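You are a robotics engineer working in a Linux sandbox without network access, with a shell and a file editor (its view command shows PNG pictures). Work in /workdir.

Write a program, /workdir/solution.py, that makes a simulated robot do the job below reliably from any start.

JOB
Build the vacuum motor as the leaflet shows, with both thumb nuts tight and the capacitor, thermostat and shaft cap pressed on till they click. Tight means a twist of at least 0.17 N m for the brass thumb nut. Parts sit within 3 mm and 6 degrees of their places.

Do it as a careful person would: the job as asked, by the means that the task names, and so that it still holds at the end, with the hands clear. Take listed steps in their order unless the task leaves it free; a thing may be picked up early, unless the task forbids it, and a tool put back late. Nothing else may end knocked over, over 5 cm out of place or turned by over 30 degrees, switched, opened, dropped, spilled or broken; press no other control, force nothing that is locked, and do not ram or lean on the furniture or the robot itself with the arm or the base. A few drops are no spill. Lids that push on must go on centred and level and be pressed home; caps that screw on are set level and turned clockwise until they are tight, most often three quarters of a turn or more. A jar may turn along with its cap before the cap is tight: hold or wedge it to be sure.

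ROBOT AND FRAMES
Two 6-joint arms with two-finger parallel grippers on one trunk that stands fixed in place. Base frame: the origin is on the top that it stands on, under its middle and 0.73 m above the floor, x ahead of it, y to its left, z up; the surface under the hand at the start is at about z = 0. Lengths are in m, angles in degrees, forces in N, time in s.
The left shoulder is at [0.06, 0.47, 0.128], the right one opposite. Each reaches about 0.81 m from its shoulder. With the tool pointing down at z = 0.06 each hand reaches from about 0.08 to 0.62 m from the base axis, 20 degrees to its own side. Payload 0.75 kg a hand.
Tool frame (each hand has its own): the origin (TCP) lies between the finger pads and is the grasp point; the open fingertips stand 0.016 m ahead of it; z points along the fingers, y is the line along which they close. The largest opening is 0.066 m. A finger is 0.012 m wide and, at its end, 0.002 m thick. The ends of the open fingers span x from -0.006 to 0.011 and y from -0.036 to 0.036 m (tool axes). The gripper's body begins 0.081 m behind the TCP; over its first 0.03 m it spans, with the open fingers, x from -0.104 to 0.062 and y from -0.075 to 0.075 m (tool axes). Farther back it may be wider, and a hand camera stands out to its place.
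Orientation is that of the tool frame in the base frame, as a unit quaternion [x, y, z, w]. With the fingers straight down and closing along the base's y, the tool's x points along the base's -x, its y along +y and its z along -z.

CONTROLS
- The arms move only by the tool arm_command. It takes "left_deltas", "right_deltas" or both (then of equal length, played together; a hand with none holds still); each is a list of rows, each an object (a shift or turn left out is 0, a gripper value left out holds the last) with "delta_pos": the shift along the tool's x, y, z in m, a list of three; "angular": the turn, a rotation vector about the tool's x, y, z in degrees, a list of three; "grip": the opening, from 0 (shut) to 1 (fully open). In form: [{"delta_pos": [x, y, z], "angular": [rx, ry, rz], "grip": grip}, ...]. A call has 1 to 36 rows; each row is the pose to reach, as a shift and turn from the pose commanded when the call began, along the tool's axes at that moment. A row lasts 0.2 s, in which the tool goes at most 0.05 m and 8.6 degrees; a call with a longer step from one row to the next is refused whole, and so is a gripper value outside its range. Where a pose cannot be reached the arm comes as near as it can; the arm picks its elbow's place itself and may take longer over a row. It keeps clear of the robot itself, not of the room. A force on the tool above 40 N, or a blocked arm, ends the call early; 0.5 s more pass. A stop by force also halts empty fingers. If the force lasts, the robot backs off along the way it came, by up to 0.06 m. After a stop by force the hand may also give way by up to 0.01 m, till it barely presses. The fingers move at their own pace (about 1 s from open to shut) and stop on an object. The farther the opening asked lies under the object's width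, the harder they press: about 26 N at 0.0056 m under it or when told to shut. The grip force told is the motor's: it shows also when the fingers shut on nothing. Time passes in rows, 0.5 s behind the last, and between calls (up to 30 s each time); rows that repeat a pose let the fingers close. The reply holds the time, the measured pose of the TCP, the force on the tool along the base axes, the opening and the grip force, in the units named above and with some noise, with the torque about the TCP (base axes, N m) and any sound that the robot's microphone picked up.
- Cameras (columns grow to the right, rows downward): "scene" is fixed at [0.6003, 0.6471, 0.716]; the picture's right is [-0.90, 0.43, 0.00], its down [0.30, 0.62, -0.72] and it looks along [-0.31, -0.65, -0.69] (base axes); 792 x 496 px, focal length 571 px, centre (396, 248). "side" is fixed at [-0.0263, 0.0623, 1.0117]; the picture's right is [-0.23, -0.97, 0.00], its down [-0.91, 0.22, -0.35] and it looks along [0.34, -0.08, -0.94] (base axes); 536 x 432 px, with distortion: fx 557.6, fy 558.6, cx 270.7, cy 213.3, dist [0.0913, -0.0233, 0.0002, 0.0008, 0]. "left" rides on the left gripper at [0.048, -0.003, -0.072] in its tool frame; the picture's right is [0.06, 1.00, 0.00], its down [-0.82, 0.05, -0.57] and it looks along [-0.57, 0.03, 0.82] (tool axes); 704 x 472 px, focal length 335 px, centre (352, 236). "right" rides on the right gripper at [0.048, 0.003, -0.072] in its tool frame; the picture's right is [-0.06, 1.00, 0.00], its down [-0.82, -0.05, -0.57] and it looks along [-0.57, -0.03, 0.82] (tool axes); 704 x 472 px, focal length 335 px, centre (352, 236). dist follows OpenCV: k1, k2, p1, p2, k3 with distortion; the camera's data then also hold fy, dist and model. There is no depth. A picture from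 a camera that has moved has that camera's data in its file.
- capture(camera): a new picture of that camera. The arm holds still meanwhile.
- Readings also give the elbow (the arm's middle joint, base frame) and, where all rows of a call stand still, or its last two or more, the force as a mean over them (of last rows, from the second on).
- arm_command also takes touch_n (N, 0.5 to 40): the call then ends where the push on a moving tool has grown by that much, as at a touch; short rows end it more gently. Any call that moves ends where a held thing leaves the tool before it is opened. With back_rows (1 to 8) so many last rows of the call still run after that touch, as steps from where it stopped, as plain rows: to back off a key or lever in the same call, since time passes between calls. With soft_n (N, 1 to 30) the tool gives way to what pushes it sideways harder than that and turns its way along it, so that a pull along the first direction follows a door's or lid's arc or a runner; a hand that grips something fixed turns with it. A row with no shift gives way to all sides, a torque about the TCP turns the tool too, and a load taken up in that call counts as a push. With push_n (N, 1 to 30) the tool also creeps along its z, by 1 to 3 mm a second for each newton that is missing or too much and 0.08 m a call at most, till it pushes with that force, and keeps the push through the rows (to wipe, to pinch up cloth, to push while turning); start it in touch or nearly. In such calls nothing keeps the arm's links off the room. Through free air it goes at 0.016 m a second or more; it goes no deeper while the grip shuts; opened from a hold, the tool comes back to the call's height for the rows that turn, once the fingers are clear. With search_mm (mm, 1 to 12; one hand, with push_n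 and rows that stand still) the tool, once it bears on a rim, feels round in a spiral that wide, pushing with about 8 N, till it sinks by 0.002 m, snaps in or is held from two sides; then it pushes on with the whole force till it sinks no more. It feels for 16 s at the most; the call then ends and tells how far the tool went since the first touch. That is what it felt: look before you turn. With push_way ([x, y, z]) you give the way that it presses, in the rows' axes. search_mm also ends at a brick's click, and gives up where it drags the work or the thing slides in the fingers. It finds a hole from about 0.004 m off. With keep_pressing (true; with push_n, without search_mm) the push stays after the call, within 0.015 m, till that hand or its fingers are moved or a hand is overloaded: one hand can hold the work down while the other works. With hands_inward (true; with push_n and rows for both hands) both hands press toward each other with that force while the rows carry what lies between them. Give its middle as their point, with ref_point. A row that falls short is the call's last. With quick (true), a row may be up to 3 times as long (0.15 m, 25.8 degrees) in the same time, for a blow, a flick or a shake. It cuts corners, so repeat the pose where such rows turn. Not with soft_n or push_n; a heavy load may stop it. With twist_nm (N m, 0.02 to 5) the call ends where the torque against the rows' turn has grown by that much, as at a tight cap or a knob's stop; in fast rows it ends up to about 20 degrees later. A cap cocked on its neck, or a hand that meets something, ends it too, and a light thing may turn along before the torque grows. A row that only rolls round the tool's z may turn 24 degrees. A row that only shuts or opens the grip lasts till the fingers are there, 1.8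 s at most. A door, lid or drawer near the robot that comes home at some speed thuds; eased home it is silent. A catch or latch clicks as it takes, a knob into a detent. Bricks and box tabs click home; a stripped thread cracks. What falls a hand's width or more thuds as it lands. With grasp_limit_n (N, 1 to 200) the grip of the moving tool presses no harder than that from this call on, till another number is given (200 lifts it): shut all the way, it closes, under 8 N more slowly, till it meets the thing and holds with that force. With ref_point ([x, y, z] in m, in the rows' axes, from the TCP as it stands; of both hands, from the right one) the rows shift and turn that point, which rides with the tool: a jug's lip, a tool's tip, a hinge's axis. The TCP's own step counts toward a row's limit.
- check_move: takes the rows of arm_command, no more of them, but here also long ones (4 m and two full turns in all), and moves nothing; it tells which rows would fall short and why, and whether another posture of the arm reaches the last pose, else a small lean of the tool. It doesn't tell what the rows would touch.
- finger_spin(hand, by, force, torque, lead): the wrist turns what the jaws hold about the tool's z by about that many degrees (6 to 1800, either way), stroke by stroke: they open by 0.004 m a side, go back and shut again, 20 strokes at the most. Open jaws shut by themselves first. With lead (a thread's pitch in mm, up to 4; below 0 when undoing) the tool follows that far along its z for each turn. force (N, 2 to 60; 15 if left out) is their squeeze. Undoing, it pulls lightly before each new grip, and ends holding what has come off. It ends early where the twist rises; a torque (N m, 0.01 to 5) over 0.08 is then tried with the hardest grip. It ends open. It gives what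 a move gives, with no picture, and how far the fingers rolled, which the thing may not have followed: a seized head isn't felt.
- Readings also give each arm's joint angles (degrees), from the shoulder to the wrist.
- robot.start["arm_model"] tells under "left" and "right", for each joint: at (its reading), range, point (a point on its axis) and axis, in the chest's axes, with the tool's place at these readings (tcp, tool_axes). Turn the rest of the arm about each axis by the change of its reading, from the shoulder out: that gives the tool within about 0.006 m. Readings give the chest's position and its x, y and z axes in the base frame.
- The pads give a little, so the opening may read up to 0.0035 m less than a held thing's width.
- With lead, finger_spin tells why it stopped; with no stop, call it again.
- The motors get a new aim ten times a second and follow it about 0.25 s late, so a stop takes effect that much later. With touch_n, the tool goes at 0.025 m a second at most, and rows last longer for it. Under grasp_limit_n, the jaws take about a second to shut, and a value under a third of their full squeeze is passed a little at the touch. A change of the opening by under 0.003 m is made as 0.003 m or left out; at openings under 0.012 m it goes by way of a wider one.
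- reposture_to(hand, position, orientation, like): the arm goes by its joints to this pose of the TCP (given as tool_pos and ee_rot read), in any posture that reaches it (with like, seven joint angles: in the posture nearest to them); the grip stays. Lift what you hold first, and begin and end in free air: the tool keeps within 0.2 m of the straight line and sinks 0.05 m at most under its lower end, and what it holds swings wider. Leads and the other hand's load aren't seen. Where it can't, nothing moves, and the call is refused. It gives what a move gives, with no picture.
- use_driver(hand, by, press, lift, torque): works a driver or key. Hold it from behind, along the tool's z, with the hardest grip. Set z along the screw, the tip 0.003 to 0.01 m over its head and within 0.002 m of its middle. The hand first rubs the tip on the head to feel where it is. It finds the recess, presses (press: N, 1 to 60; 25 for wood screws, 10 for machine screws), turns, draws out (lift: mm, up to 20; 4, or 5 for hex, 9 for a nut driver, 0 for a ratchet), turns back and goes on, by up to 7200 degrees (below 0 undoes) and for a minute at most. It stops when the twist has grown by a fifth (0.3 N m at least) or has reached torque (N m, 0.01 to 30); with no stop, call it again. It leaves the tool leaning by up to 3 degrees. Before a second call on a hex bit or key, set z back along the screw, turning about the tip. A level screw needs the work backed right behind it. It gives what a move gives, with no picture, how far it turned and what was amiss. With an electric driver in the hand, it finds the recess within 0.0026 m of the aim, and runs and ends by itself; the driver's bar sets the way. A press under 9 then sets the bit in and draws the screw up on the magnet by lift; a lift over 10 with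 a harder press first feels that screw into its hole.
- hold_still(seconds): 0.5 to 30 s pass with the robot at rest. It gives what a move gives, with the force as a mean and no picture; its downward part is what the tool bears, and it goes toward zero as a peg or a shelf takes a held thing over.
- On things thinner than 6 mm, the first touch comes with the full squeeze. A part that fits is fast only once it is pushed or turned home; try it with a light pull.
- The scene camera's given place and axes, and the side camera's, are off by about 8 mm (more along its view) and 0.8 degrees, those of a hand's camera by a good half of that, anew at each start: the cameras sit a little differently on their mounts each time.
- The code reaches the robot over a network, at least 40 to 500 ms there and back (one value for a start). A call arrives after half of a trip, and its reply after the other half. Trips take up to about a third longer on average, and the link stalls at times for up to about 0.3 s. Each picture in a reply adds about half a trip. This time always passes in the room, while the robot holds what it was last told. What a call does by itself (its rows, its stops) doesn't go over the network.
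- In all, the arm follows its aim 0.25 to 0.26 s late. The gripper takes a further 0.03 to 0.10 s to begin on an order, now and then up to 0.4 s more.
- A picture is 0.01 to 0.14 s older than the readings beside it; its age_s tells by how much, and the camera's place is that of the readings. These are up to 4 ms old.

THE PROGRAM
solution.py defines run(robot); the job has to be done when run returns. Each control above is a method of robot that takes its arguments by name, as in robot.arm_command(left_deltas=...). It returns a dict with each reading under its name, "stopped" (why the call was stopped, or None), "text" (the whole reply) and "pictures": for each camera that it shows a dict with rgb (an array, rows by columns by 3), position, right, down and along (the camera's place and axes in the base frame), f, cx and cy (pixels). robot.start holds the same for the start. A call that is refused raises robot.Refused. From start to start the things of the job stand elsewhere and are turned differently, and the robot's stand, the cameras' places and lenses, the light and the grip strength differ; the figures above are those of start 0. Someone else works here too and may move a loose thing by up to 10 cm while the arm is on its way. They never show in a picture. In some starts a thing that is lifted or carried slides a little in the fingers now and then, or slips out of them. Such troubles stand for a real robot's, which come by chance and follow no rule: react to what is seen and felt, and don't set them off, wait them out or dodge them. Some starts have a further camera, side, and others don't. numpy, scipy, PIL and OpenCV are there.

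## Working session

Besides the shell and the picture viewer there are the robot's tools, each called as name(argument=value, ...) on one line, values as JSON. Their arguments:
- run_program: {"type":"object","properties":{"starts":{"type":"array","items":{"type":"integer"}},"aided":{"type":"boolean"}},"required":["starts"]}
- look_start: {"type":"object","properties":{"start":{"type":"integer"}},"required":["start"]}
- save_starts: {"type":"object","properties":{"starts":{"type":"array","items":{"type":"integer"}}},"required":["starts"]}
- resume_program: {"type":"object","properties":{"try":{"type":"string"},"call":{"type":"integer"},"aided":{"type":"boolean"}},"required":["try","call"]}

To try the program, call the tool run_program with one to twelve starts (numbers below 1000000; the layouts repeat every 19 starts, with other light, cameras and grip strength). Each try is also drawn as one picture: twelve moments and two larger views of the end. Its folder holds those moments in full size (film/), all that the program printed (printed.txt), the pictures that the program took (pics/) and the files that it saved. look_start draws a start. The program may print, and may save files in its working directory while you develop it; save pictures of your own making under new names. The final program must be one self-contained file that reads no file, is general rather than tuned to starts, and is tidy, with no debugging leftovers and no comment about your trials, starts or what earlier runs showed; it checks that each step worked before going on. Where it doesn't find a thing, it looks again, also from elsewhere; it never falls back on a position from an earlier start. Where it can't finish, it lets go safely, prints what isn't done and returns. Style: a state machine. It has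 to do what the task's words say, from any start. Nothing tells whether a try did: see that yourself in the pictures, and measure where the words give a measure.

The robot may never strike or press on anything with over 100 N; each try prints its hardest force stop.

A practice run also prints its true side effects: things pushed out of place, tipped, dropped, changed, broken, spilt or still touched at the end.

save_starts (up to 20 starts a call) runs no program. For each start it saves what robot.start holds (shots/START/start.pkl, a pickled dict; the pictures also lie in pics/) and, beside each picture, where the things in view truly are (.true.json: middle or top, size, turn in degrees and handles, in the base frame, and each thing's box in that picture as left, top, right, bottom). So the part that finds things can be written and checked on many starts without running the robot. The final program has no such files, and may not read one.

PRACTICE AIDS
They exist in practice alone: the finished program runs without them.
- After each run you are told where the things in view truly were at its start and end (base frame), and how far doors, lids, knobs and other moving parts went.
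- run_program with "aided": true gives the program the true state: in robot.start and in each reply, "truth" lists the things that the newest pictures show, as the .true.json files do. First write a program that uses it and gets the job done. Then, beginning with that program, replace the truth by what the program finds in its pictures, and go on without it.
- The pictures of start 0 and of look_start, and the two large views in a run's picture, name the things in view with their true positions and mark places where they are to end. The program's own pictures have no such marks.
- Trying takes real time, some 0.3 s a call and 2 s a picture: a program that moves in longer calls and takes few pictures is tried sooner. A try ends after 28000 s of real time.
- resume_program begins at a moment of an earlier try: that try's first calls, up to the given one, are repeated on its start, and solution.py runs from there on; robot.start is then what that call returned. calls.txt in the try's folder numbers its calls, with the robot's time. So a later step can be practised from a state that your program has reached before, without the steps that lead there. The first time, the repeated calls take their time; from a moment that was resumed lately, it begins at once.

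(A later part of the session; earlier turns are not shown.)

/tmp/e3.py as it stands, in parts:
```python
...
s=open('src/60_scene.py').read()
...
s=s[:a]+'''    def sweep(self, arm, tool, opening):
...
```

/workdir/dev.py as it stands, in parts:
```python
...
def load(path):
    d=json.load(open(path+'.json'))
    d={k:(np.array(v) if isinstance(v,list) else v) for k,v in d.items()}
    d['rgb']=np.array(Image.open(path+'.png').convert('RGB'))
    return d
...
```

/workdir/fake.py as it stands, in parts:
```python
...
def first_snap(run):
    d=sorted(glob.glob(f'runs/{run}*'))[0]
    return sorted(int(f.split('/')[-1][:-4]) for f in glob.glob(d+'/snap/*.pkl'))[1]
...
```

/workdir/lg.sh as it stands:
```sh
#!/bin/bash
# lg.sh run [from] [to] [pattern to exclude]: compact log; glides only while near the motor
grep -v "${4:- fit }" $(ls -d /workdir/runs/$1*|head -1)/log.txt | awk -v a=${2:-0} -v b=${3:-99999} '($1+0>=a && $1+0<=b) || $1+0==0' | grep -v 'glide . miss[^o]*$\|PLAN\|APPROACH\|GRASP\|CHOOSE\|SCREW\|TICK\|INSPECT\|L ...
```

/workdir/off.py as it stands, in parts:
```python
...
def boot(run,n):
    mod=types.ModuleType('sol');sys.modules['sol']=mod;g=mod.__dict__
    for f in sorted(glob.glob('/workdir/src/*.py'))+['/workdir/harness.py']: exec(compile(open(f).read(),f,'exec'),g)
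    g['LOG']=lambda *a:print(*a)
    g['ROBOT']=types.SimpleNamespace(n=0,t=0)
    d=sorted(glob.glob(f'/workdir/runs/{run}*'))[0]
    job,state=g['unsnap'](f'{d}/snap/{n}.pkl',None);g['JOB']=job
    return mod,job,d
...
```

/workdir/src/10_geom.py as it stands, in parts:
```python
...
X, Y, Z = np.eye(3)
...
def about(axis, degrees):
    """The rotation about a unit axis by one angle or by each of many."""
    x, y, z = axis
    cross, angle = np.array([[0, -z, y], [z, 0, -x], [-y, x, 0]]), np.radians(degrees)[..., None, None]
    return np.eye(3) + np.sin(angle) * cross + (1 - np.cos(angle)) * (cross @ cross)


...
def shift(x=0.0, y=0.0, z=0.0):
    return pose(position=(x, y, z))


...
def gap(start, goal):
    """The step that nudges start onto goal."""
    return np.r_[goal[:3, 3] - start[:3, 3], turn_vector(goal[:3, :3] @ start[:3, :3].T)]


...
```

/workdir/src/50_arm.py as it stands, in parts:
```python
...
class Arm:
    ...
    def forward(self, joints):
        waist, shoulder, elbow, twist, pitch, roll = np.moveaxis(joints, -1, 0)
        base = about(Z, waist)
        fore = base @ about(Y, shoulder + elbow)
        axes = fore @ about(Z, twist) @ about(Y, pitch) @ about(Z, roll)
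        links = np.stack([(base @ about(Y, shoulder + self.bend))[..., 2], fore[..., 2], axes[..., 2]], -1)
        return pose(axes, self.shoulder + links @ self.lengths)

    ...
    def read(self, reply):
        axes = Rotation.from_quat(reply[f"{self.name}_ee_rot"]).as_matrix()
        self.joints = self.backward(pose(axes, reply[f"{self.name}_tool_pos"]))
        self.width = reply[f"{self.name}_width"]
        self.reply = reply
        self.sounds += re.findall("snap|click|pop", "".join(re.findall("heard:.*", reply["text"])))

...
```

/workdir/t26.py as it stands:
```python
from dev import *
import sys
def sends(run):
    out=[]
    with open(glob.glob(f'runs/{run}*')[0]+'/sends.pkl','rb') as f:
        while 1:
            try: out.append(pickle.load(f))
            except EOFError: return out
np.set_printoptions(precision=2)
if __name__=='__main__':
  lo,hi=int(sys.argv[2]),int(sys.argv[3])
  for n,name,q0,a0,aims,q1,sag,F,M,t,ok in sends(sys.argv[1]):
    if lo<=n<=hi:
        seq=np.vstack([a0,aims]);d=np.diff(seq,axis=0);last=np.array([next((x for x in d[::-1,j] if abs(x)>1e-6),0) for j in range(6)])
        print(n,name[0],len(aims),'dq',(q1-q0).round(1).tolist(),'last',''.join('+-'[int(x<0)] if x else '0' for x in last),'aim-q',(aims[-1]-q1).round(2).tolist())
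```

```bash
cd /workdir; grep -l "search_mm" runs/*/calls.txt *.py | head; ./lg.sh 032_start0 505 548
```

```text
0 0s SURVEY thermostat cpu2 05:23 146MB
507 1135s CHECK held [-1.2 -0.1 -2.5] [-0.2 0.7 0.] w14.7 
507 1135s BRING steel spacer cpu639 06:43 367MB
511 1150s INSERT steel spacer cpu640 06:43 367MB
513 1150s CHECK held [-1. -0. -2.6] [-0.2 0.4 0.] w14.7 
513 1150s WATCH [-0.7 4.3 8.4] [0.2 0.7 0.8] play [-0.3 -0.2 -0.1] [0. 0. -0.2] held [-1. -0. -2.6] [-0.1 0.5 0.]
514 1153s off [0.6 -2.8 8.2] [-0.1 0.4 0.8] F[11.8, -23.1, 6.8] w14.7 
516 1153s CHECK held [-0.9 -0. -2.6] [-0.1 0.3 0.] w14.7 
516 1153s WATCH [-0.3 -1.7 8.1] [0. 0.3 0.9] play [-0.3 -0.2 -0.1] [0. 0. -0.2] held [-0.9 -0. -2.6] [-0.1 0.4 0.]
517 1156s off [-0.6 1.1 3.2] [0.1 0.2 0.7] F[10.8, -23.4, 7.7] w14.7 
518 1158s off [-0.5 0.1 0.2] [-0. -0.5 0.8] F[11.2, -21.8, 7.3] w14.7 
519 1159s shove off [-0.3 -0.1 0.1] [0.1 -0.6 0.6] F[5.2, -6.5, 0.6] w14.7 
520 1160s off [-0.8 -0.5 16.4] [0.2 -0.7 0.3] F[-9.9, 18.2, -9.5] w14.7 
521 1162s off [-1.3 1.3 1.3] [-0.1 -0.1 0.4] F[9.3, -18.3, 8.4] w14.7 
522 1163s off [-0.3 -0.3 -3.3] [0.1 -0.2 0.5] F[-1.3, 5.1, -5.7] w14.7 
523 1165s off [-0.4 -0.4 -4.7] [0.3 -0.6 0.5] F[12.2, -23.6, 5.7] w14.7 
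524 1166s shove off [-1. -0.6 -4.1] [-0.1 -0.5 0.1] F[-3.4, 6.4, -8.1] w14.7 
525 1168s off [0.2 -0.7 9.] [0.1 -1. 0.] F[-9.9, 18.0, -8.2] w14.7 
527 1168s CHECK held [-0.9 0. -2.6] [-0. 0.2 -0.] w14.7 
527 1168s WATCH [0. 0.6 8.4] [0.4 -1. 0.1] play [-0.4 -0.2 -0.1] [0. 0. -0.2] held [-0.9 0. -2.6] [-0. 0.3 -0.]
528 1171s off [0.2 -1.9 14.4] [0.1 -0.7 -0.1] F[-8.8, 17.9, -8.4] w14.7 
529 1173s off [-0.8 -0.3 0.5] [-0. -0.1 -0.] F[7.7, -15.0, 5.6] w14.7 
531 1173s CHECK held [-0.9 0.1 -2.6] [0. 0.1 -0.] w14.7 
531 1173s WATCH [-1.3 1. 0.2] [0.2 -0.1 -0.1] play [-0.5 -0.3 -0.2] [0. 0. -0.3] held [-0.8 0.1 -2.7] [0. 0.2 -0.]
532 1176s off [-0.4 -0.6 -0.] [0.1 -1. -0.5] F[7.3, -15.5, 7.6] w14.7 
533 1178s off [-1. -1.7 8.4] [0.3 -1. -0.5] F[-8.5, 17.4, -8.5] w14.7 
535 1178s CHECK held [-0.8 0.1 -2.6] [0.1 0.1 -0.] w14.7 
535 1178s WATCH [-1.6 -0.6 8.3] [0.4 -1. -0.5] play [-0.5 -0.3 -0.2] [0. 0. -0.3] held [-0.9 0.1 -2.6] [0.1 0.2 -0.]
536 1181s off [-0.1 -2.1 13.8] [0.1 -0.9 -0.4] F[-10.2, 17.5, -8.8] w14.7 
537 1183s off [0.2 1.4 8.7] [0.1 -0.9 -0.3] F[1.2, -0.9, 5.3] w14.7 
539 1183s CHECK held [-0.9 0.1 -2.6] [0.2 0.1 -0.] w14.7 
539 1183s WATCH [-0.5 2.3 8.] [0.3 -0.8 -0.2] play [-0.6 -0.3 -0.2] [0. 0. -0.3] held [-0.9 0.1 -2.6] [0.2 0.2 -0.]
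540 1186s off [-0.6 -2. 12.5] [0. -0.5 -0.2] F[-6.3, 13.5, -5.7] w14.7 
541 1188s off [-2. -0.8 1.5] [0.2 -0.2 -0.1] F[9.5, -17.8, 5.3] w14.7 
543 1188s CHECK held [-0.8 0.1 -2.6] [0.1 0. -0.] w14.7 
543 1188s WATCH [-2.8 0.1 1.1] [0.2 -0.1 -0.] play [-0.6 -0.4 -0.2] [0. 0. -0.4] held [-0.8 0.1 -2.6] [0.1 0.2 -0.]
544 1191s off [0.3 -0.1 -1.2] [0.3 -1. -0.4] F[-0.6, -0.7, 2.7] w14.7 
545 1192s off [0.4 -1.3 6.6] [0. -0.9 -0.6] F[-9.5, 16.3, -7.4] w14.7 
547 1192s CHECK held [-0.9 0.1 -2.6] [0.1 0.1 -0.] w14.7 
547 1192s WATCH [-0.4 -0.2 6.2] [0.1 -1. -0.6] play [-0.6 -0.4 -0.3] [0. 0. -0.4] held [-0.9 0.1 -2.6] [0.2 0.1 -0.]
547 1192s TROUBLE the part sticks on its way down
547 1192s RECOVER steel spacer cpu649 06:44 367MB
548 1195s off [-2. -1.9 23.6] [0.1 -1.2 -0.9] F[-7.4, 14.2, -7.9] w14.7 
```

```bash
cd /workdir && cat > t48.py <<'EOF'
from fake import *
from t26 import sends
np.set_printoptions(precision=2,suppress=True,linewidth=220)
m,job,d=boot('032_start6',first_snap('032_start6'));A=job.arms[0]
rows=[]
for d in sorted(glob.glob('runs/032_*')+glob.glob('runs/033_*')):
    run=d.split('/')[-1]
    if not os.path.exists(d+'/sends.pkl'): continue
    log=open(d+'/log.txt').read().split('\n')
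    state={};cur='';ev={}
    for l in log:
        w=l.split()
        if len(w)>2 and w[0].isdigit() and w[2].isupper() and 'cpu' in l: ev[int(w[0])]=(w[2],w[3])
    stop=min([int(l.split()[0]) for l in log if ' ! ' in l and 'None' not in l]+[99999])
    S=[]
    with open(d+'/sends.pkl','rb') as f:
        while 1:
            try: S.append(pickle.load(f))
            except Exception: break
    for n,name,q0,a0,aims,q1,sag,F,M,t,ok in S:
        if n>=stop: break
        k=max(e for e in ev if e<n);st=ev[k]
        seq=np.vstack([a0,aims]);D=np.diff(seq,axis=0)
        # last run of aim motion per joint
        last=np.zeros(6);speed=np.zeros(6)
        for j in range(6):
            nz=[x for x in D[::-1,j] if abs(x)>1e-6]
            if nz:
                speed[j]=nz[0]
                for x in nz:
                    if x*nz[0]>0: last[j]+=x
                    else: break
        rows.append(dict(run=run,n=n,arm=name,state=st[0],part=st[1],q0=q0,q1=q1,a0=a0,aim=aims[-1],sag=sag,last=last,speed=speed,rows=len(aims),F=F))
pickle.dump(rows,open('fric.pkl','wb'));print(len(rows))
import collections;print(collections.Counter(r['state'] for r in rows),collections.Counter(r['run'] for r in rows))
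EOF
python3 t48.py
cat > t49.py <<'EOF'
from fake import *
np.set_printoptions(precision=2,suppress=True,linewidth=220)
m,job,d=boot('032_start6',first_snap('032_start6'));A=job.arms[0]
rows=[r for r in pickle.load(open('fric.pkl','rb')) if r['state'] in('SURVEY','SEARCH','APPROACH','BRING','INSPECT','RELEASE')]
def loads(q):
    a=np.radians(q[1]+A.bend);b=np.radians(q[1]+q[2]);T=A.forward(q);h=T[:3,2]@m.about(m.Z,q[0])[:,0]
    return np.sin(a),np.sin(b),h
for j in range(6):
    R=[r for r in rows if abs(r['last'][j])>2.5 and abs(r['q1'][j]-r['q0'][j])>1 and r['last'][j]*(r['q1'][j]-r['q0'][j])>0]
    y=np.array([r['aim'][j]-r['q1'][j] for r in R]);s=np.sign([r['last'][j] for r in R]);L=np.array([loads(r['q1']) for r in R]);v=np.abs([r['speed'][j] for r in R])
    cur=y-np.array([r['sag'][j] for r in R])-s*A.FRICTION[j]
    def fit(X,name):
        w=np.ones(len(y))
        for _ in range(5):
            c=np.linalg.lstsq(X*w[:,None],y*w,rcond=None)[0];e=y-X@c;w=1/np.sqrt(1+(e/.3)**2)
        print('  ',name,c,f'rms {e.std():.2f} mad {1.48*np.median(abs(e)):.2f}');return e
    print('joint',j,len(R),f'present rms {cur.std():.2f} mad {1.48*np.median(abs(cur)):.2f} bias*s {np.mean(cur*s):.2f}')
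    one=np.ones(len(y));fit(np.c_[one,s],'const');fit(np.c_[one,L,s],'sag');e=fit(np.c_[one,L,s,s[:,None]*L],'sag+fr');fit(np.c_[one,L,s,s[:,None]*L,s*np.log(v)],'+v')
    key=np.array([r['run']+r['arm'] for r in R]);o=np.array([(e[key==k].mean(),(e*s)[key==k].mean()) for k in set(key) if (key==k).sum()>25]);print('   per run spread: offset, friction',o.std(0))
EOF
python3 t49.py
```

```text
Traceback (most recent call last):
  File "/workdir/t48.py", line 8, in <module>
    if not os.path.exists(d+'/sends.pkl'): continue
           ^^
NameError: name 'os' is not defined. Did you forget to import 'os'?
Traceback (most recent call last):
  File "/workdir/t49.py", line 4, in <module>
    rows=[r for r in pickle.load(open('fric.pkl','rb')) if r['state'] in('SURVEY','SEARCH','APPROACH','BRING','INSPECT','RELEASE')]
                                 ~~~~^^^^^^^^^^^^^^^^^
FileNotFoundError: [Errno 2] No such file or directory: 'fric.pkl'
```

```bash
cd /workdir && sed -i 's/^from t26 import sends/import os/' t48.py && python3 t48.py && python3 t49.py
```

```text
4122
Counter({'SCREW': 1869, 'SURVEY': 566, 'GRASP': 354, 'INSERT': 262, 'APPROACH': 218, 'SEARCH': 199, 'PUT_DOWN': 141, 'BRING': 121, 'LOWER': 116, 'CENTRE': 105, 'RELEASE': 96, 'RECOVER': 57, 'CLICK': 10, 'INSPECT': 4, 'REVISIT': 2, 'RETIRE': 2}) Counter({'032_start6': 2154, '032_start0': 1277, '032_start7': 109, '032_start5': 63, '032_start12': 56, '032_start9': 51, '032_start11': 45, '032_start8': 37, '033_start14': 32, '033_start15': 32, '033_start16': 32, '032_start3': 31, '032_start4': 30, '033_start13': 30, '033_start2': 30, '033_start18': 29, '032_start1': 28, '032_start10': 28, '033_start17': 28})
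joint 0 763 present rms 0.34 mad 0.30 bias*s -0.12
   const [-0.   0.1] rms 0.26 mad 0.22
   sag [ 0.1 -0.  -0.2  0.1  0.1] rms 0.26 mad 0.22
   sag+fr [-0.  -0.  -0.   0.1  0.3 -0.2 -0.2  0.1] rms 0.25 mad 0.20
   +v [-0.  -0.  -0.   0.1  0.3 -0.2 -0.2  0.1 -0. ] rms 0.25 mad 0.20
   per run spread: offset, friction [0. 0.]
joint 1 997 present rms 0.59 mad 0.59 bias*s -0.32
   const [-0.6  0.4] rms 0.44 mad 0.39
   sag [-0.1 -1.1 -0.5  0.   0.6] rms 0.30 mad 0.28
   sag+fr [-0.3 -0.9 -0.3 -0.1  0.5  0.5  0.   0.1] rms 0.25 mad 0.21
   +v [-0.2 -0.9 -0.3 -0.1  0.5  0.5  0.   0.2  0. ] rms 0.25 mad 0.21
   per run spread: offset, friction [0.1 0. ]
joint 2 1057 present rms 0.51 mad 0.37 bias*s -0.02
   const [-0.5  0.4] rms 0.43 mad 0.31
   sag [-0.1  0.1 -0.4 -0.2  0.5] rms 0.43 mad 0.30
   sag+fr [-0.3  0.  -0.2 -0.2  0.7  0.  -0.3  0.1] rms 0.43 mad 0.30
   +v [-0.4  0.1 -0.1 -0.2  0.8  0.  -0.4  0.1  0. ] rms 0.42 mad 0.30
   per run spread: offset, friction [0.1 0. ]
joint 3 619 present rms 0.29 mad 0.23 bias*s 0.11
   const [-0.   0.2] rms 0.20 mad 0.17
   sag [-0.3  0.   0.3 -0.   0.2] rms 0.20 mad 0.17
   sag+fr [-0.2  0.   0.2 -0.   1.  -0.  -0.8  0.1] rms 0.20 mad 0.17
   +v [-0.2  0.   0.2 -0.   0.7 -0.  -0.6  0.1  0.1] rms 0.19 mad 0.17
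   per run spread: offset, friction [0. 0.]
joint 4 897 present rms 0.37 mad 0.36 bias*s -0.04
   const [-0.   0.2] rms 0.29 mad 0.26
   sag [ 0.2 -0.  -0.2 -0.1  0.2] rms 0.29 mad 0.25
   sag+fr [ 0.3 -0.  -0.3 -0.1  0.4  0.  -0.2 -0. ] rms 0.29 mad 0.25
   +v [ 0.5 -0.  -0.5 -0.1  0.3  0.  -0.1 -0.   0.1] rms 0.29 mad 0.25
   per run spread: offset, friction [0.1 0. ]
joint 5 865 present rms 0.41 mad 0.35 bias*s -0.08
   const [-0.   0.2] rms 0.32 mad 0.26
   sag [-0.  -0.   0.   0.1  0.2] rms 0.31 mad 0.27
   sag+fr [-0.2 -0.   0.2  0.1  0.6 -0.1 -0.4  0.1] rms 0.31 mad 0.26
   +v [-0.2 -0.   0.2  0.1  0.6 -0.1 -0.4  0.1  0. ] rms 0.31 mad 0.26
   per run spread: offset, friction [0. 0.]
```

```bash
cd /workdir && cat > t50.py <<'EOF'
from fake import *
np.set_printoptions(precision=2,suppress=True,linewidth=220)
m,job,d=boot('032_start6',first_snap('032_start6'));A=job.arms[0]
np.set_printoptions(precision=2,suppress=True,linewidth=220)
allr=pickle.load(open('fric.pkl','rb'))
def loads(q):
    a=np.radians(q[1]+A.bend);b=np.radians(q[1]+q[2]);T=A.forward(q);h=T[:3,2]@m.about(m.Z,q[0])[:,0]
    return np.sin(a),np.sin(b),h
def ztip(q): return A.forward(q)[2,3]
rows=[]
for r in allr:
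    if r['rows']<2 or r['state'] in('SCREW','CLICK','LOWER','CENTRE'): continue
    r['L']=loads(r['q1']);r['fast']=r['state'] in('SURVEY','SEARCH','APPROACH','BRING','INSPECT','RETIRE')
    r['dz']=ztip(r['q1'])-ztip(r['q0'])
    if r['state']=='INSERT' and r['dz']<0.001 and r['rows']<6 and 0: continue
    rows.append(r)
for j in range(6):
  print('joint',j)
  for fast in (True,False):
    R=[r for r in rows if r['fast']==fast and abs(r['last'][j])>1 and abs(r['q1'][j]-r['q0'][j])>.7 and r['last'][j]*(r['q1'][j]-r['q0'][j])>0 and (r['state']!='INSERT' or r['dz']>0)]
    y=np.array([r['aim'][j]-r['q1'][j] for r in R]);s=np.sign([r['last'][j] for r in R]);L=np.array([r['L'] for r in R]);one=np.ones(len(y))
    cur=y-np.array([r['sag'][j] for r in R])-s*A.FRICTION[j]
    load={1:L@[1,.45,.12],2:L@[0,1,.3],4:L[:,2]}.get(j,L@[1,.45,.12]*0)
    X=np.c_[one,load,s,s*abs(load)]
    w=one
    for _ in range(5):
        c=np.linalg.lstsq(X*w[:,None],y*w,rcond=None)[0];e=y-X@c;w=1/np.sqrt(1+(e/.3)**2)
    print('  fast' if fast else '  slow',len(R),f'present {cur.std():.2f}/{1.48*np.median(abs(cur)):.2f}',c,f'rms {e.std():.2f} mad {1.48*np.median(abs(e)):.2f}','load',np.percentile(load,[5,50,95]),'e*s pct',np.percentile(e*s,[2,16,50,84,98]))
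    if not fast:
      # by the size of the real motion
      for lo,hi in((-9,.08),(.08,.3),(.3,.7),(.7,1.5),(1.5,3),(3,99)):
        Q=[r for r in rows if not r['fast'] and abs(r['last'][j])>.2 and lo<=(r['q1'][j]-r['q0'][j])*np.sign(r['last'][j])<hi and (r['state']!='INSERT' or r['dz']>0)]
        if len(Q)<5: continue
        y=np.array([r['aim'][j]-r['q1'][j] for r in Q]);s=np.sign([r['last'][j] for r in Q]);L=np.array([r['L'] for r in Q]);load={1:L@[1,.45,.12],2:L@[0,1,.3],4:L[:,2]}.get(j,L[:,0]*0)
        e=(y-np.c_[s*s,load,s,s*abs(load)]@c)*s;print('      moved',lo,hi,len(Q),np.percentile(e,[5,25,50,75,95]))
EOF
python3 t50.py
```

```text
joint 0
  fast 924 present 0.33/0.29 [-0.02  0.    0.07  0.  ] rms 0.25 mad 0.21 load [0. 0. 0.] e*s pct [-0.52 -0.21  0.    0.21  0.57]
  slow 42 present 0.32/0.35 [0.02 0.   0.08 0.  ] rms 0.27 mad 0.21 load [0. 0. 0.] e*s pct [-0.53 -0.24  0.03  0.18  0.46]
      moved -9 0.08 45 [-0.36 -0.02  0.08  0.19  0.31]
      moved 0.08 0.3 52 [-0.15 -0.03  0.08  0.16  0.27]
      moved 0.3 0.7 73 [-0.19 -0.06  0.    0.1   0.23]
      moved 0.7 1.5 27 [-0.24 -0.09 -0.01  0.12  0.23]
      moved 1.5 3 14 [-0.43 -0.13  0.06  0.09  0.15]
      moved 3 99 17 [-0.53 -0.29 -0.06  0.06  0.48]
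joint 1
  fast 1022 present 0.58/0.58 [-0.19 -0.89  0.27  0.53] rms 0.25 mad 0.21 load [0.1  0.61 1.12] e*s pct [-0.58 -0.21 -0.    0.22  0.55]
  slow 323 present 0.41/0.34 [-0.18 -0.88  0.33  0.5 ] rms 0.22 mad 0.18 load [0.11 0.84 1.25] e*s pct [-0.49 -0.21 -0.    0.2   0.49]
      moved -9 0.08 41 [-1.07 -0.72 -0.14 -0.03  0.48]
      moved 0.08 0.3 18 [-0.71 -0.32 -0.13  0.02  0.1 ]
      moved 0.3 0.7 44 [-0.4  -0.13  0.01  0.1   0.6 ]
      moved 0.7 1.5 104 [-0.37 -0.1  -0.    0.15  0.3 ]
      moved 1.5 3 113 [-0.37 -0.1  -0.    0.09  0.3 ]
      moved 3 99 136 [-0.37 -0.14 -0.04  0.12  0.34]
joint 2
  fast 1060 present 0.50/0.37 [ 0.09 -0.59  0.35  0.1 ] rms 0.42 mad 0.29 load [0.87 1.   1.14] e*s pct [-0.96 -0.32  0.01  0.31  1.03]
  slow 325 present 0.42/0.34 [ 0.11 -0.65  0.39  0.  ] rms 0.34 mad 0.29 load [0.61 0.93 1.1 ] e*s pct [-0.72 -0.28 -0.01  0.29  0.7 ]
      moved -9 0.08 18 [-0.54 -0.17  0.05  0.23  0.76]
      moved 0.08 0.3 19 [-0.34 -0.02  0.1   0.3   0.54]
      moved 0.3 0.7 61 [-0.26 -0.07  0.03  0.2   0.38]
      moved 0.7 1.5 102 [-0.28 -0.1   0.01  0.24  0.4 ]
      moved 1.5 3 125 [-0.54 -0.19 -0.    0.16  0.43]
      moved 3 99 124 [-0.65 -0.28 -0.04  0.21  0.6 ]
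joint 3
  fast 862 present 0.26/0.22 [0.   0.   0.18 0.  ] rms 0.20 mad 0.17 load [0. 0. 0.] e*s pct [-0.3  -0.16 -0.01  0.19  0.48]
  slow 158 present 0.39/0.27 [-0.07  0.    0.14  0.  ] rms 0.31 mad 0.26 load [0. 0. 0.] e*s pct [-0.55 -0.26 -0.01  0.26  0.72]
      moved -9 0.08 32 [-0.13 -0.03  0.1   0.21  0.5 ]
      moved 0.08 0.3 54 [-0.21 -0.11  0.08  0.17  0.41]
      moved 0.3 0.7 77 [-0.27 -0.06  0.06  0.17  0.35]
      moved 0.7 1.5 94 [-0.35 -0.11  0.03  0.16  0.38]
      moved 1.5 3 46 [-0.47 -0.26 -0.05  0.1   0.24]
      moved 3 99 57 [-0.57 -0.24 -0.02  0.26  0.58]
joint 4
  fast 1023 present 0.36/0.35 [-0.01 -0.09  0.19  0.06] rms 0.29 mad 0.25 load [-0.18  0.03  0.53] e*s pct [-0.56 -0.26 -0.    0.26  0.61]
  slow 399 present 0.33/0.29 [-0.01 -0.19  0.17  0.1 ] rms 0.26 mad 0.23 load [-0.57  0.11  0.47] e*s pct [-0.53 -0.22  0.    0.27  0.56]
      moved -9 0.08 12 [-0.49 -0.19 -0.04  0.2   0.44]
      moved 0.08 0.3 9 [-0.1  -0.05  0.31  0.66  1.03]
      moved 0.3 0.7 27 [-0.27 -0.06  0.07  0.18  0.42]
      moved 0.7 1.5 56 [-0.28 -0.06  0.03  0.16  0.35]
      moved 1.5 3 107 [-0.33 -0.16  0.02  0.2   0.55]
      moved 3 99 249 [-0.46 -0.17 -0.02  0.14  0.42]
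joint 5
  fast 965 present 0.40/0.34 [-0.01  0.    0.16  0.  ] rms 0.31 mad 0.27 load [0. 0. 0.] e*s pct [-0.69 -0.29  0.01  0.25  0.64]
  slow 253 present 0.36/0.36 [0.04 0.   0.16 0.  ] rms 0.29 mad 0.30 load [0. 0. 0.] e*s pct [-0.6  -0.25 -0.01  0.29  0.64]
      moved -9 0.08 15 [-0.25  0.03  0.21  0.46  0.7 ]
      moved 0.08 0.3 37 [-0.27 -0.1   0.13  0.29  0.48]
      moved 0.3 0.7 59 [-0.42 -0.2  -0.04  0.11  0.41]
      moved 0.7 1.5 98 [-0.38 -0.2  -0.02  0.18  0.54]
      moved 1.5 3 84 [-0.46 -0.22 -0.04  0.12  0.34]
      moved 3 99 102 [-0.6  -0.23 -0.    0.17  0.57]
```

```bash
cd /workdir && cat > t51.py <<'EOF'
from fake import *
m,job,d=boot('032_start6',first_snap('032_start6'));A=job.arms[0]
np.set_printoptions(precision=2,suppress=True,linewidth=220)
allr=pickle.load(open('fric.pkl','rb'))
def model(q):
    a=np.sin(np.radians(q[1]+A.bend));b=np.sin(np.radians(q[1]+q[2]));h=A.forward(q)[:3,2]@m.about(m.Z,q[0])[:,0]
    l1=a+.45*b+.12*h;l2=b+.3*h
    return np.array([0,-.18-.88*l1,.1-.63*l2,0,-.01-.15*h,0]),np.array([.12,.32+.51*abs(l1),.42,.18,.21,.18])
def jac(q):
    T=A.forward(q)@m.shift(*m.TIP);rad=m.about(m.Z,q[0]).T
    return np.array([rad@m.gap(T,A.forward(q+.01*e)@m.shift(*m.TIP))[:3]*1e5 for e in np.eye(6)]).T
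rows=[]
for r in allr:
    if r['rows']<2 or r['state'] in('SCREW','CLICK','LOWER','CENTRE'): continue
    r['fast']=r['state'] in('SURVEY','SEARCH','APPROACH','BRING','INSPECT','RETIRE');r['J']=jac(r['q1']);r['dp']=r['J']@(r['q1']-r['q0'])
    if r['state']=='INSERT' and r['dp'][2]<0 and r['rows']<9: continue
    s=np.sign(r['last'])*(abs(r['last'])>.1);S,F=model(r['q1']);r['s']=s
    r['e']=r['aim']-r['q1']-S-s*F;r['cur']=r['aim']-r['q1']-r['sag']-s*A.FRICTION;rows.append(r)
def rep(name,E,sel):
    E=np.array([r['J']@e for r,e,k in zip(rows,E,sel) if k]);print(f'{name:12s}',len(E),'mean',E.mean(0),'rms',np.sqrt((E**2).mean(0)),'mad',1.48*np.median(abs(E),0))
for tag,sel in (('fast',[r['fast'] for r in rows]),('slow',[not r['fast'] for r in rows]),('slow grasp',[r['state']=='GRASP' and r['dp'][2]<0 for r in rows]),('slow<9mm',[not r['fast'] and np.linalg.norm(r['dp'])<9 for r in rows])):
    print(tag);rep('present',[r['cur'] for r in rows],sel)
    for g,decay in ((0,1),(.15,1),(.3,1),(.5,1),(.3,0),(.5,0),(.7,0)):
        B={};E=[]
        for r in rows:
            k=r['run']+r['arm'];b=B.get(k,np.zeros(6))
            if not decay: b=b*np.exp(-abs(r['q1']-r['q0'])/10)
            E.append(r['e']-b);B[k]=b+g*(r['e']-b)*(1 if decay or not r['fast'] else .5)
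        rep(f'g{g} d{decay}',E,sel)
EOF
python3 t51.py
```

```text
fast
present      1110 mean [0.18 0.01 0.34] rms [1.61 2.   3.01] mad [1.49 1.68 2.87]
g0 d1        1110 mean [-0.15 -0.08 -0.07] rms [1.1  1.41 1.45] mad [1.03 1.19 1.2 ]
g0.15 d1     1110 mean [-0.04 -0.   -0.01] rms [1.14 1.42 1.48] mad [1.01 1.22 1.27]
g0.3 d1      1110 mean [-0.01  0.01  0.02] rms [1.18 1.48 1.54] mad [1.   1.31 1.36]
g0.5 d1      1110 mean [0.   0.01 0.01] rms [1.23 1.56 1.63] mad [1.   1.35 1.41]
g0.3 d0      1110 mean [-0.14 -0.07 -0.07] rms [1.1  1.39 1.43] mad [1.05 1.17 1.21]
g0.5 d0      1110 mean [-0.14 -0.06 -0.07] rms [1.1  1.38 1.43] mad [1.03 1.14 1.22]
g0.7 d0      1110 mean [-0.14 -0.06 -0.08] rms [1.11 1.38 1.44] mad [1.03 1.14 1.23]
slow
present      471 mean [-0.04 -0.1   0.18] rms [1.28 1.35 3.26] mad [1.16 1.07 2.25]
g0 d1        471 mean [0.13 0.14 0.22] rms [1.19 1.38 2.83] mad [1.04 0.99 1.19]
g0.15 d1     471 mean [ 0.1  -0.02  0.07] rms [1.11 1.19 2.68] mad [1.02 1.   1.33]
g0.3 d1      471 mean [ 0.02 -0.04  0.01] rms [1.1  1.15 2.7 ] mad [1.06 0.95 1.41]
g0.5 d1      471 mean [-0.02 -0.06 -0.01] rms [1.13 1.18 2.81] mad [1.13 0.94 1.47]
g0.3 d0      471 mean [ 0.04 -0.04  0.13] rms [1.07 1.12 2.71] mad [0.91 0.86 1.23]
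g0.5 d0      471 mean [ 0.02 -0.05  0.1 ] rms [1.07 1.12 2.76] mad [0.95 0.92 1.24]
g0.7 d0      471 mean [ 0.02 -0.06  0.09] rms [1.09 1.17 2.87] mad [0.95 0.94 1.27]
slow grasp
present      176 mean [-0.05 -0.01  0.2 ] rms [1.01 1.21 1.53] mad [0.95 1.05 0.97]
g0 d1        176 mean [ 0.12 -0.08  0.28] rms [0.88 0.86 1.58] mad [0.84 0.86 1.03]
g0.15 d1     176 mean [ 0.25 -0.06  0.25] rms [0.98 0.86 1.63] mad [1.04 0.81 1.05]
g0.3 d1      176 mean [ 0.19 -0.04  0.22] rms [0.94 0.85 1.59] mad [1.09 0.71 0.95]
g0.5 d1      176 mean [ 0.12 -0.04  0.14] rms [0.94 0.87 1.58] mad [1.08 0.75 0.92]
g0.3 d0      176 mean [ 0.08 -0.06  0.19] rms [0.82 0.77 1.53] mad [0.86 0.72 0.81]
g0.5 d0      176 mean [ 0.05 -0.05  0.13] rms [0.83 0.79 1.52] mad [0.83 0.68 0.75]
g0.7 d0      176 mean [ 0.03 -0.03  0.07] rms [0.85 0.83 1.53] mad [0.84 0.7  0.71]
slow<9mm
present      103 mean [-0.48  0.03 -0.83] rms [1.27 1.21 3.85] mad [0.99 0.68 3.53]
g0 d1        103 mean [ 0.06  0.81 -0.7 ] rms [1.59 2.22 4.35] mad [1.25 1.1  1.68]
g0.15 d1     103 mean [-0.18  0.1  -0.79] rms [1.38 1.66 4.1 ] mad [1.23 1.21 2.04]
g0.3 d1      103 mean [-0.29  0.02 -0.94] rms [1.28 1.47 4.06] mad [1.03 1.   2.11]
g0.5 d1      103 mean [-0.33 -0.02 -1.02] rms [1.23 1.38 4.14] mad [0.97 0.84 2.23]
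g0.3 d0      103 mean [-0.26  0.06 -0.82] rms [1.27 1.49 4.17] mad [0.99 1.08 2.1 ]
g0.5 d0      103 mean [-0.29  0.02 -0.9 ] rms [1.23 1.42 4.2 ] mad [1.   0.82 2.12]
g0.7 d0      103 mean [-0.31 -0.01 -0.96] rms [1.23 1.43 4.32] mad [0.99 0.87 1.92]
```

```bash
cd /workdir && cat >> t51.py <<'EOF'
import collections
G=collections.defaultdict(list)
for r in rows:
    if r['state']=='BRING' and r['J'] is not None and r['q1'][4]>0: G[r['part']].append(r['J']@r['e'])
    if r['state']=='GRASP' and r['dp'][2]>15: G['lift '+r['part']].append(r['J']@r['e'])
for k,v in sorted(G.items()): print(k,len(v),np.median(v,0))
G=collections.defaultdict(list)
for r in rows: G[r['run']+r['arm'][0]].append(r['J']@r['e'])
print(np.array([np.median(v,0) for v in G.values() if len(v)>12]).T)
EOF
python3 t51.py | tail -28; grep -n "sag\|SAG\|FRICTION" src/*.py harness.py fake.py | grep -v "^src/50_arm" | cut -c1-150
```

```text
brush 21 [ 0.08  0.17 -0.11]
capacitor 7 [ 0.41 -0.64  0.29]
end 7 [-1.27 -1.15  0.42]
fan 3 [-1.26 -0.55 -2.18]
field 6 [0.53 0.58 3.23]
lift armature 6 [ 1.4  -0.07  3.27]
lift bearing 5 [ 0.06  0.05 -0.61]
lift brush 7 [-0.13  0.19 -0.14]
lift capacitor 7 [-0.52 -0.06 -0.34]
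lift end 2 [-0.25 -1.07  0.69]
lift fan 1 [-0.31  0.4  -0.75]
lift field 2 [2.8 0.3 3.8]
lift nylon 5 [-0.02  0.77 -0.16]
lift shaft 2 [-0.11 -0.21  0.68]
lift steel 5 [-0.84 -0.89  0.31]
lift thermostat 11 [-0.1  -0.74 -0.21]
lift thumb 6 [-0.11 -0.64  0.06]
nylon 13 [ 0.36 -0.69 -0.02]
shaft 4 [ 0.11  0.89 -1.09]
steel 16 [-0.15  0.19  0.04]
thermostat 15 [0.01 0.11 0.23]
thumb 9 [ 0.    1.4  -0.67]
[[-0.01 -0.1  -0.36 -0.25 -0.4  -0.23 -0.22 -0.17 -0.32 -0.06  0.13 -0.13 -0.14  0.4  -0.38 -0.31  0.23 -0.12 -0.63 -0.23  0.14 -0.04 -0.33 -0.36 -0.6  -0.11 -0.11 -0.09 -0.57 -0.25 -0.55 -0.06  0.47 -0.83 -0.63 -0.33
  -0.1  -0.1 ]
 [-0.21  0.19 -0.62 -0.   -0.68  0.78  0.09  0.52 -0.28 -0.18 -0.34  0.42 -0.05 -0.09 -0.33 -0.13 -0.33  0.01 -0.22  0.12 -0.22  0.1  -0.09 -0.01 -0.95 -0.09 -0.58  0.01 -0.2   0.52 -0.13  0.31 -0.46  0.41 -0.15 -0.64
  -0.52  0.42]
 [ 0.25  0.    0.1   0.03 -0.35 -0.55  0.22  0.1  -0.1   0.12 -0.41 -0.11 -0.2  -0.2  -0.25 -0.02  0.3   0.02  0.11  0.15 -0.52  0.18 -0.13 -0.48 -0.02 -0.11  0.35 -0.54 -0.53 -0.59 -0.43 -0.54  0.33 -0.58 -0.31 -0.47
   0.02 -0.42]]
src/20_shape.py:31:    def passage(self, points, rays):
src/20_shape.py:126:            hidden |= solid.passage(points, rays) > 0.4 * MM
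harness.py:98:    q0, a0, sag = a.joints.copy(), a.aim.copy(), a.sag.copy(); out = _send(a, aims, grip); r = a.reply
harness.py:99:    with open('sends.pkl', 'ab') as f: pickle.dump((ROBOT.n, a.name, q0, a0, np.array(aims), a.joints.copy(), sag, r[a.name + '_contact_
fake.py:16:            if a.spare(q-a.sag)<-7: out.append(f'LIMIT{np.round(q-a.sag)}');break
fake.py:17:        a.aim=aims[-1];a.joints=a.aim-a.sag;clock[0]+=0.2*len(aims)+0.8
fake.py:22:        for q in path: aims+=a.rows_between(at+a.sag,q+a.sag,pace);at=q
fake.py:24:        send(a,aims+[end+a.sag],grip)
```

```bash
cd /workdir && sed -i 's/rows=len(aims),F=F))/rows=len(aims),F=F,M=M))/' t48.py && python3 t48.py >/dev/null && cat > t52.py <<'EOF'
from fake import *
m,job,d=boot('032_start6',first_snap('032_start6'));A=job.arms[0]
np.set_printoptions(precision=3,suppress=True,linewidth=220)
R=[r for r in pickle.load(open('fric.pkl','rb')) if r['state']!='SCREW' or r['n']%5==0]
def L(q):
    a=np.sin(np.radians(q[1]+A.bend));b=np.sin(np.radians(q[1]+q[2]));h=A.forward(q)[:3,2]@m.about(m.Z,q[0])[:,0]
    return [a,b,h]
T=np.array([np.array([m.gap(A.forward(r['q1']),A.forward(r['q1']+.01*e)) for e in np.eye(6)])/np.radians(.01) for r in R])
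def world(r,J): return J
tau=np.array([J@np.r_[r['F'],r['M']] for r,J in zip(R,T)]);D=np.array([r['aim']-r['q1'] for r in R]);Ls=np.array([L(r['q1']) for r in R])
for j in range(6):
    X=np.c_[tau[:,j],np.ones(len(R)),Ls];y=D[:,j];w=np.ones(len(y))
    for _ in range(5):
        c=np.linalg.lstsq(X*w[:,None],y*w,rcond=None)[0];e=y-X@c;w=1/np.sqrt(1+(e/.3)**2)
    print(j,c,'K',-57.3/c[0],f'raw {y.std():.2f} rms {e.std():.2f} mad {1.48*np.median(abs(e)):.2f}')
EOF
python3 t52.py; grep -n "def gap" -A8 src/10_geom.py; grep -n "INSERT\|BRING" runs/032_start0/log.txt | head -5
```

```text
0 [-0.073  0.11   0.043 -0.141  0.078] K 789.7826739415503 raw 0.22 rms 0.21 mad 0.16
1 [-0.2    0.402 -0.518 -1.041 -0.216] K 286.0794784109255 raw 0.66 rms 0.59 mad 0.55
2 [-0.14   0.091  0.029 -0.506 -0.216] K 409.0816304650945 raw 0.53 rms 0.41 mad 0.35
3 [-0.282 -0.103  0.002  0.094 -0.014] K 203.09550673878172 raw 0.26 rms 0.26 mad 0.20
4 [ 0.009  0.04  -0.186 -0.048 -0.296] K -6415.019029535869 raw 0.34 rms 0.33 mad 0.31
5 [-4.435  0.096  0.018 -0.114  0.047] K 12.919187963796242 raw 0.45 rms 0.37 mad 0.33
78:def gap(start, goal):
79-    """The step that nudges start onto goal."""
80-    return np.r_[goal[:3, 3] - start[:3, 3], turn_vector(goal[:3, :3] @ start[:3, :3].T)]
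81-
82-
83-def wrap(degrees, period=360):
84-    return (degrees + period / 2) % period - period / 2
85-
86-
34:88 186s BRING thermostat cpu69 05:27 381MB
35:92 200s INSERT thermostat cpu69 05:28 381MB
112:158 465s BRING capacitor cpu443 06:31 389MB
113:162 478s INSERT capacitor cpu444 06:31 389MB
164:197 547s BRING bearing cpu463 06:33 389MB
```

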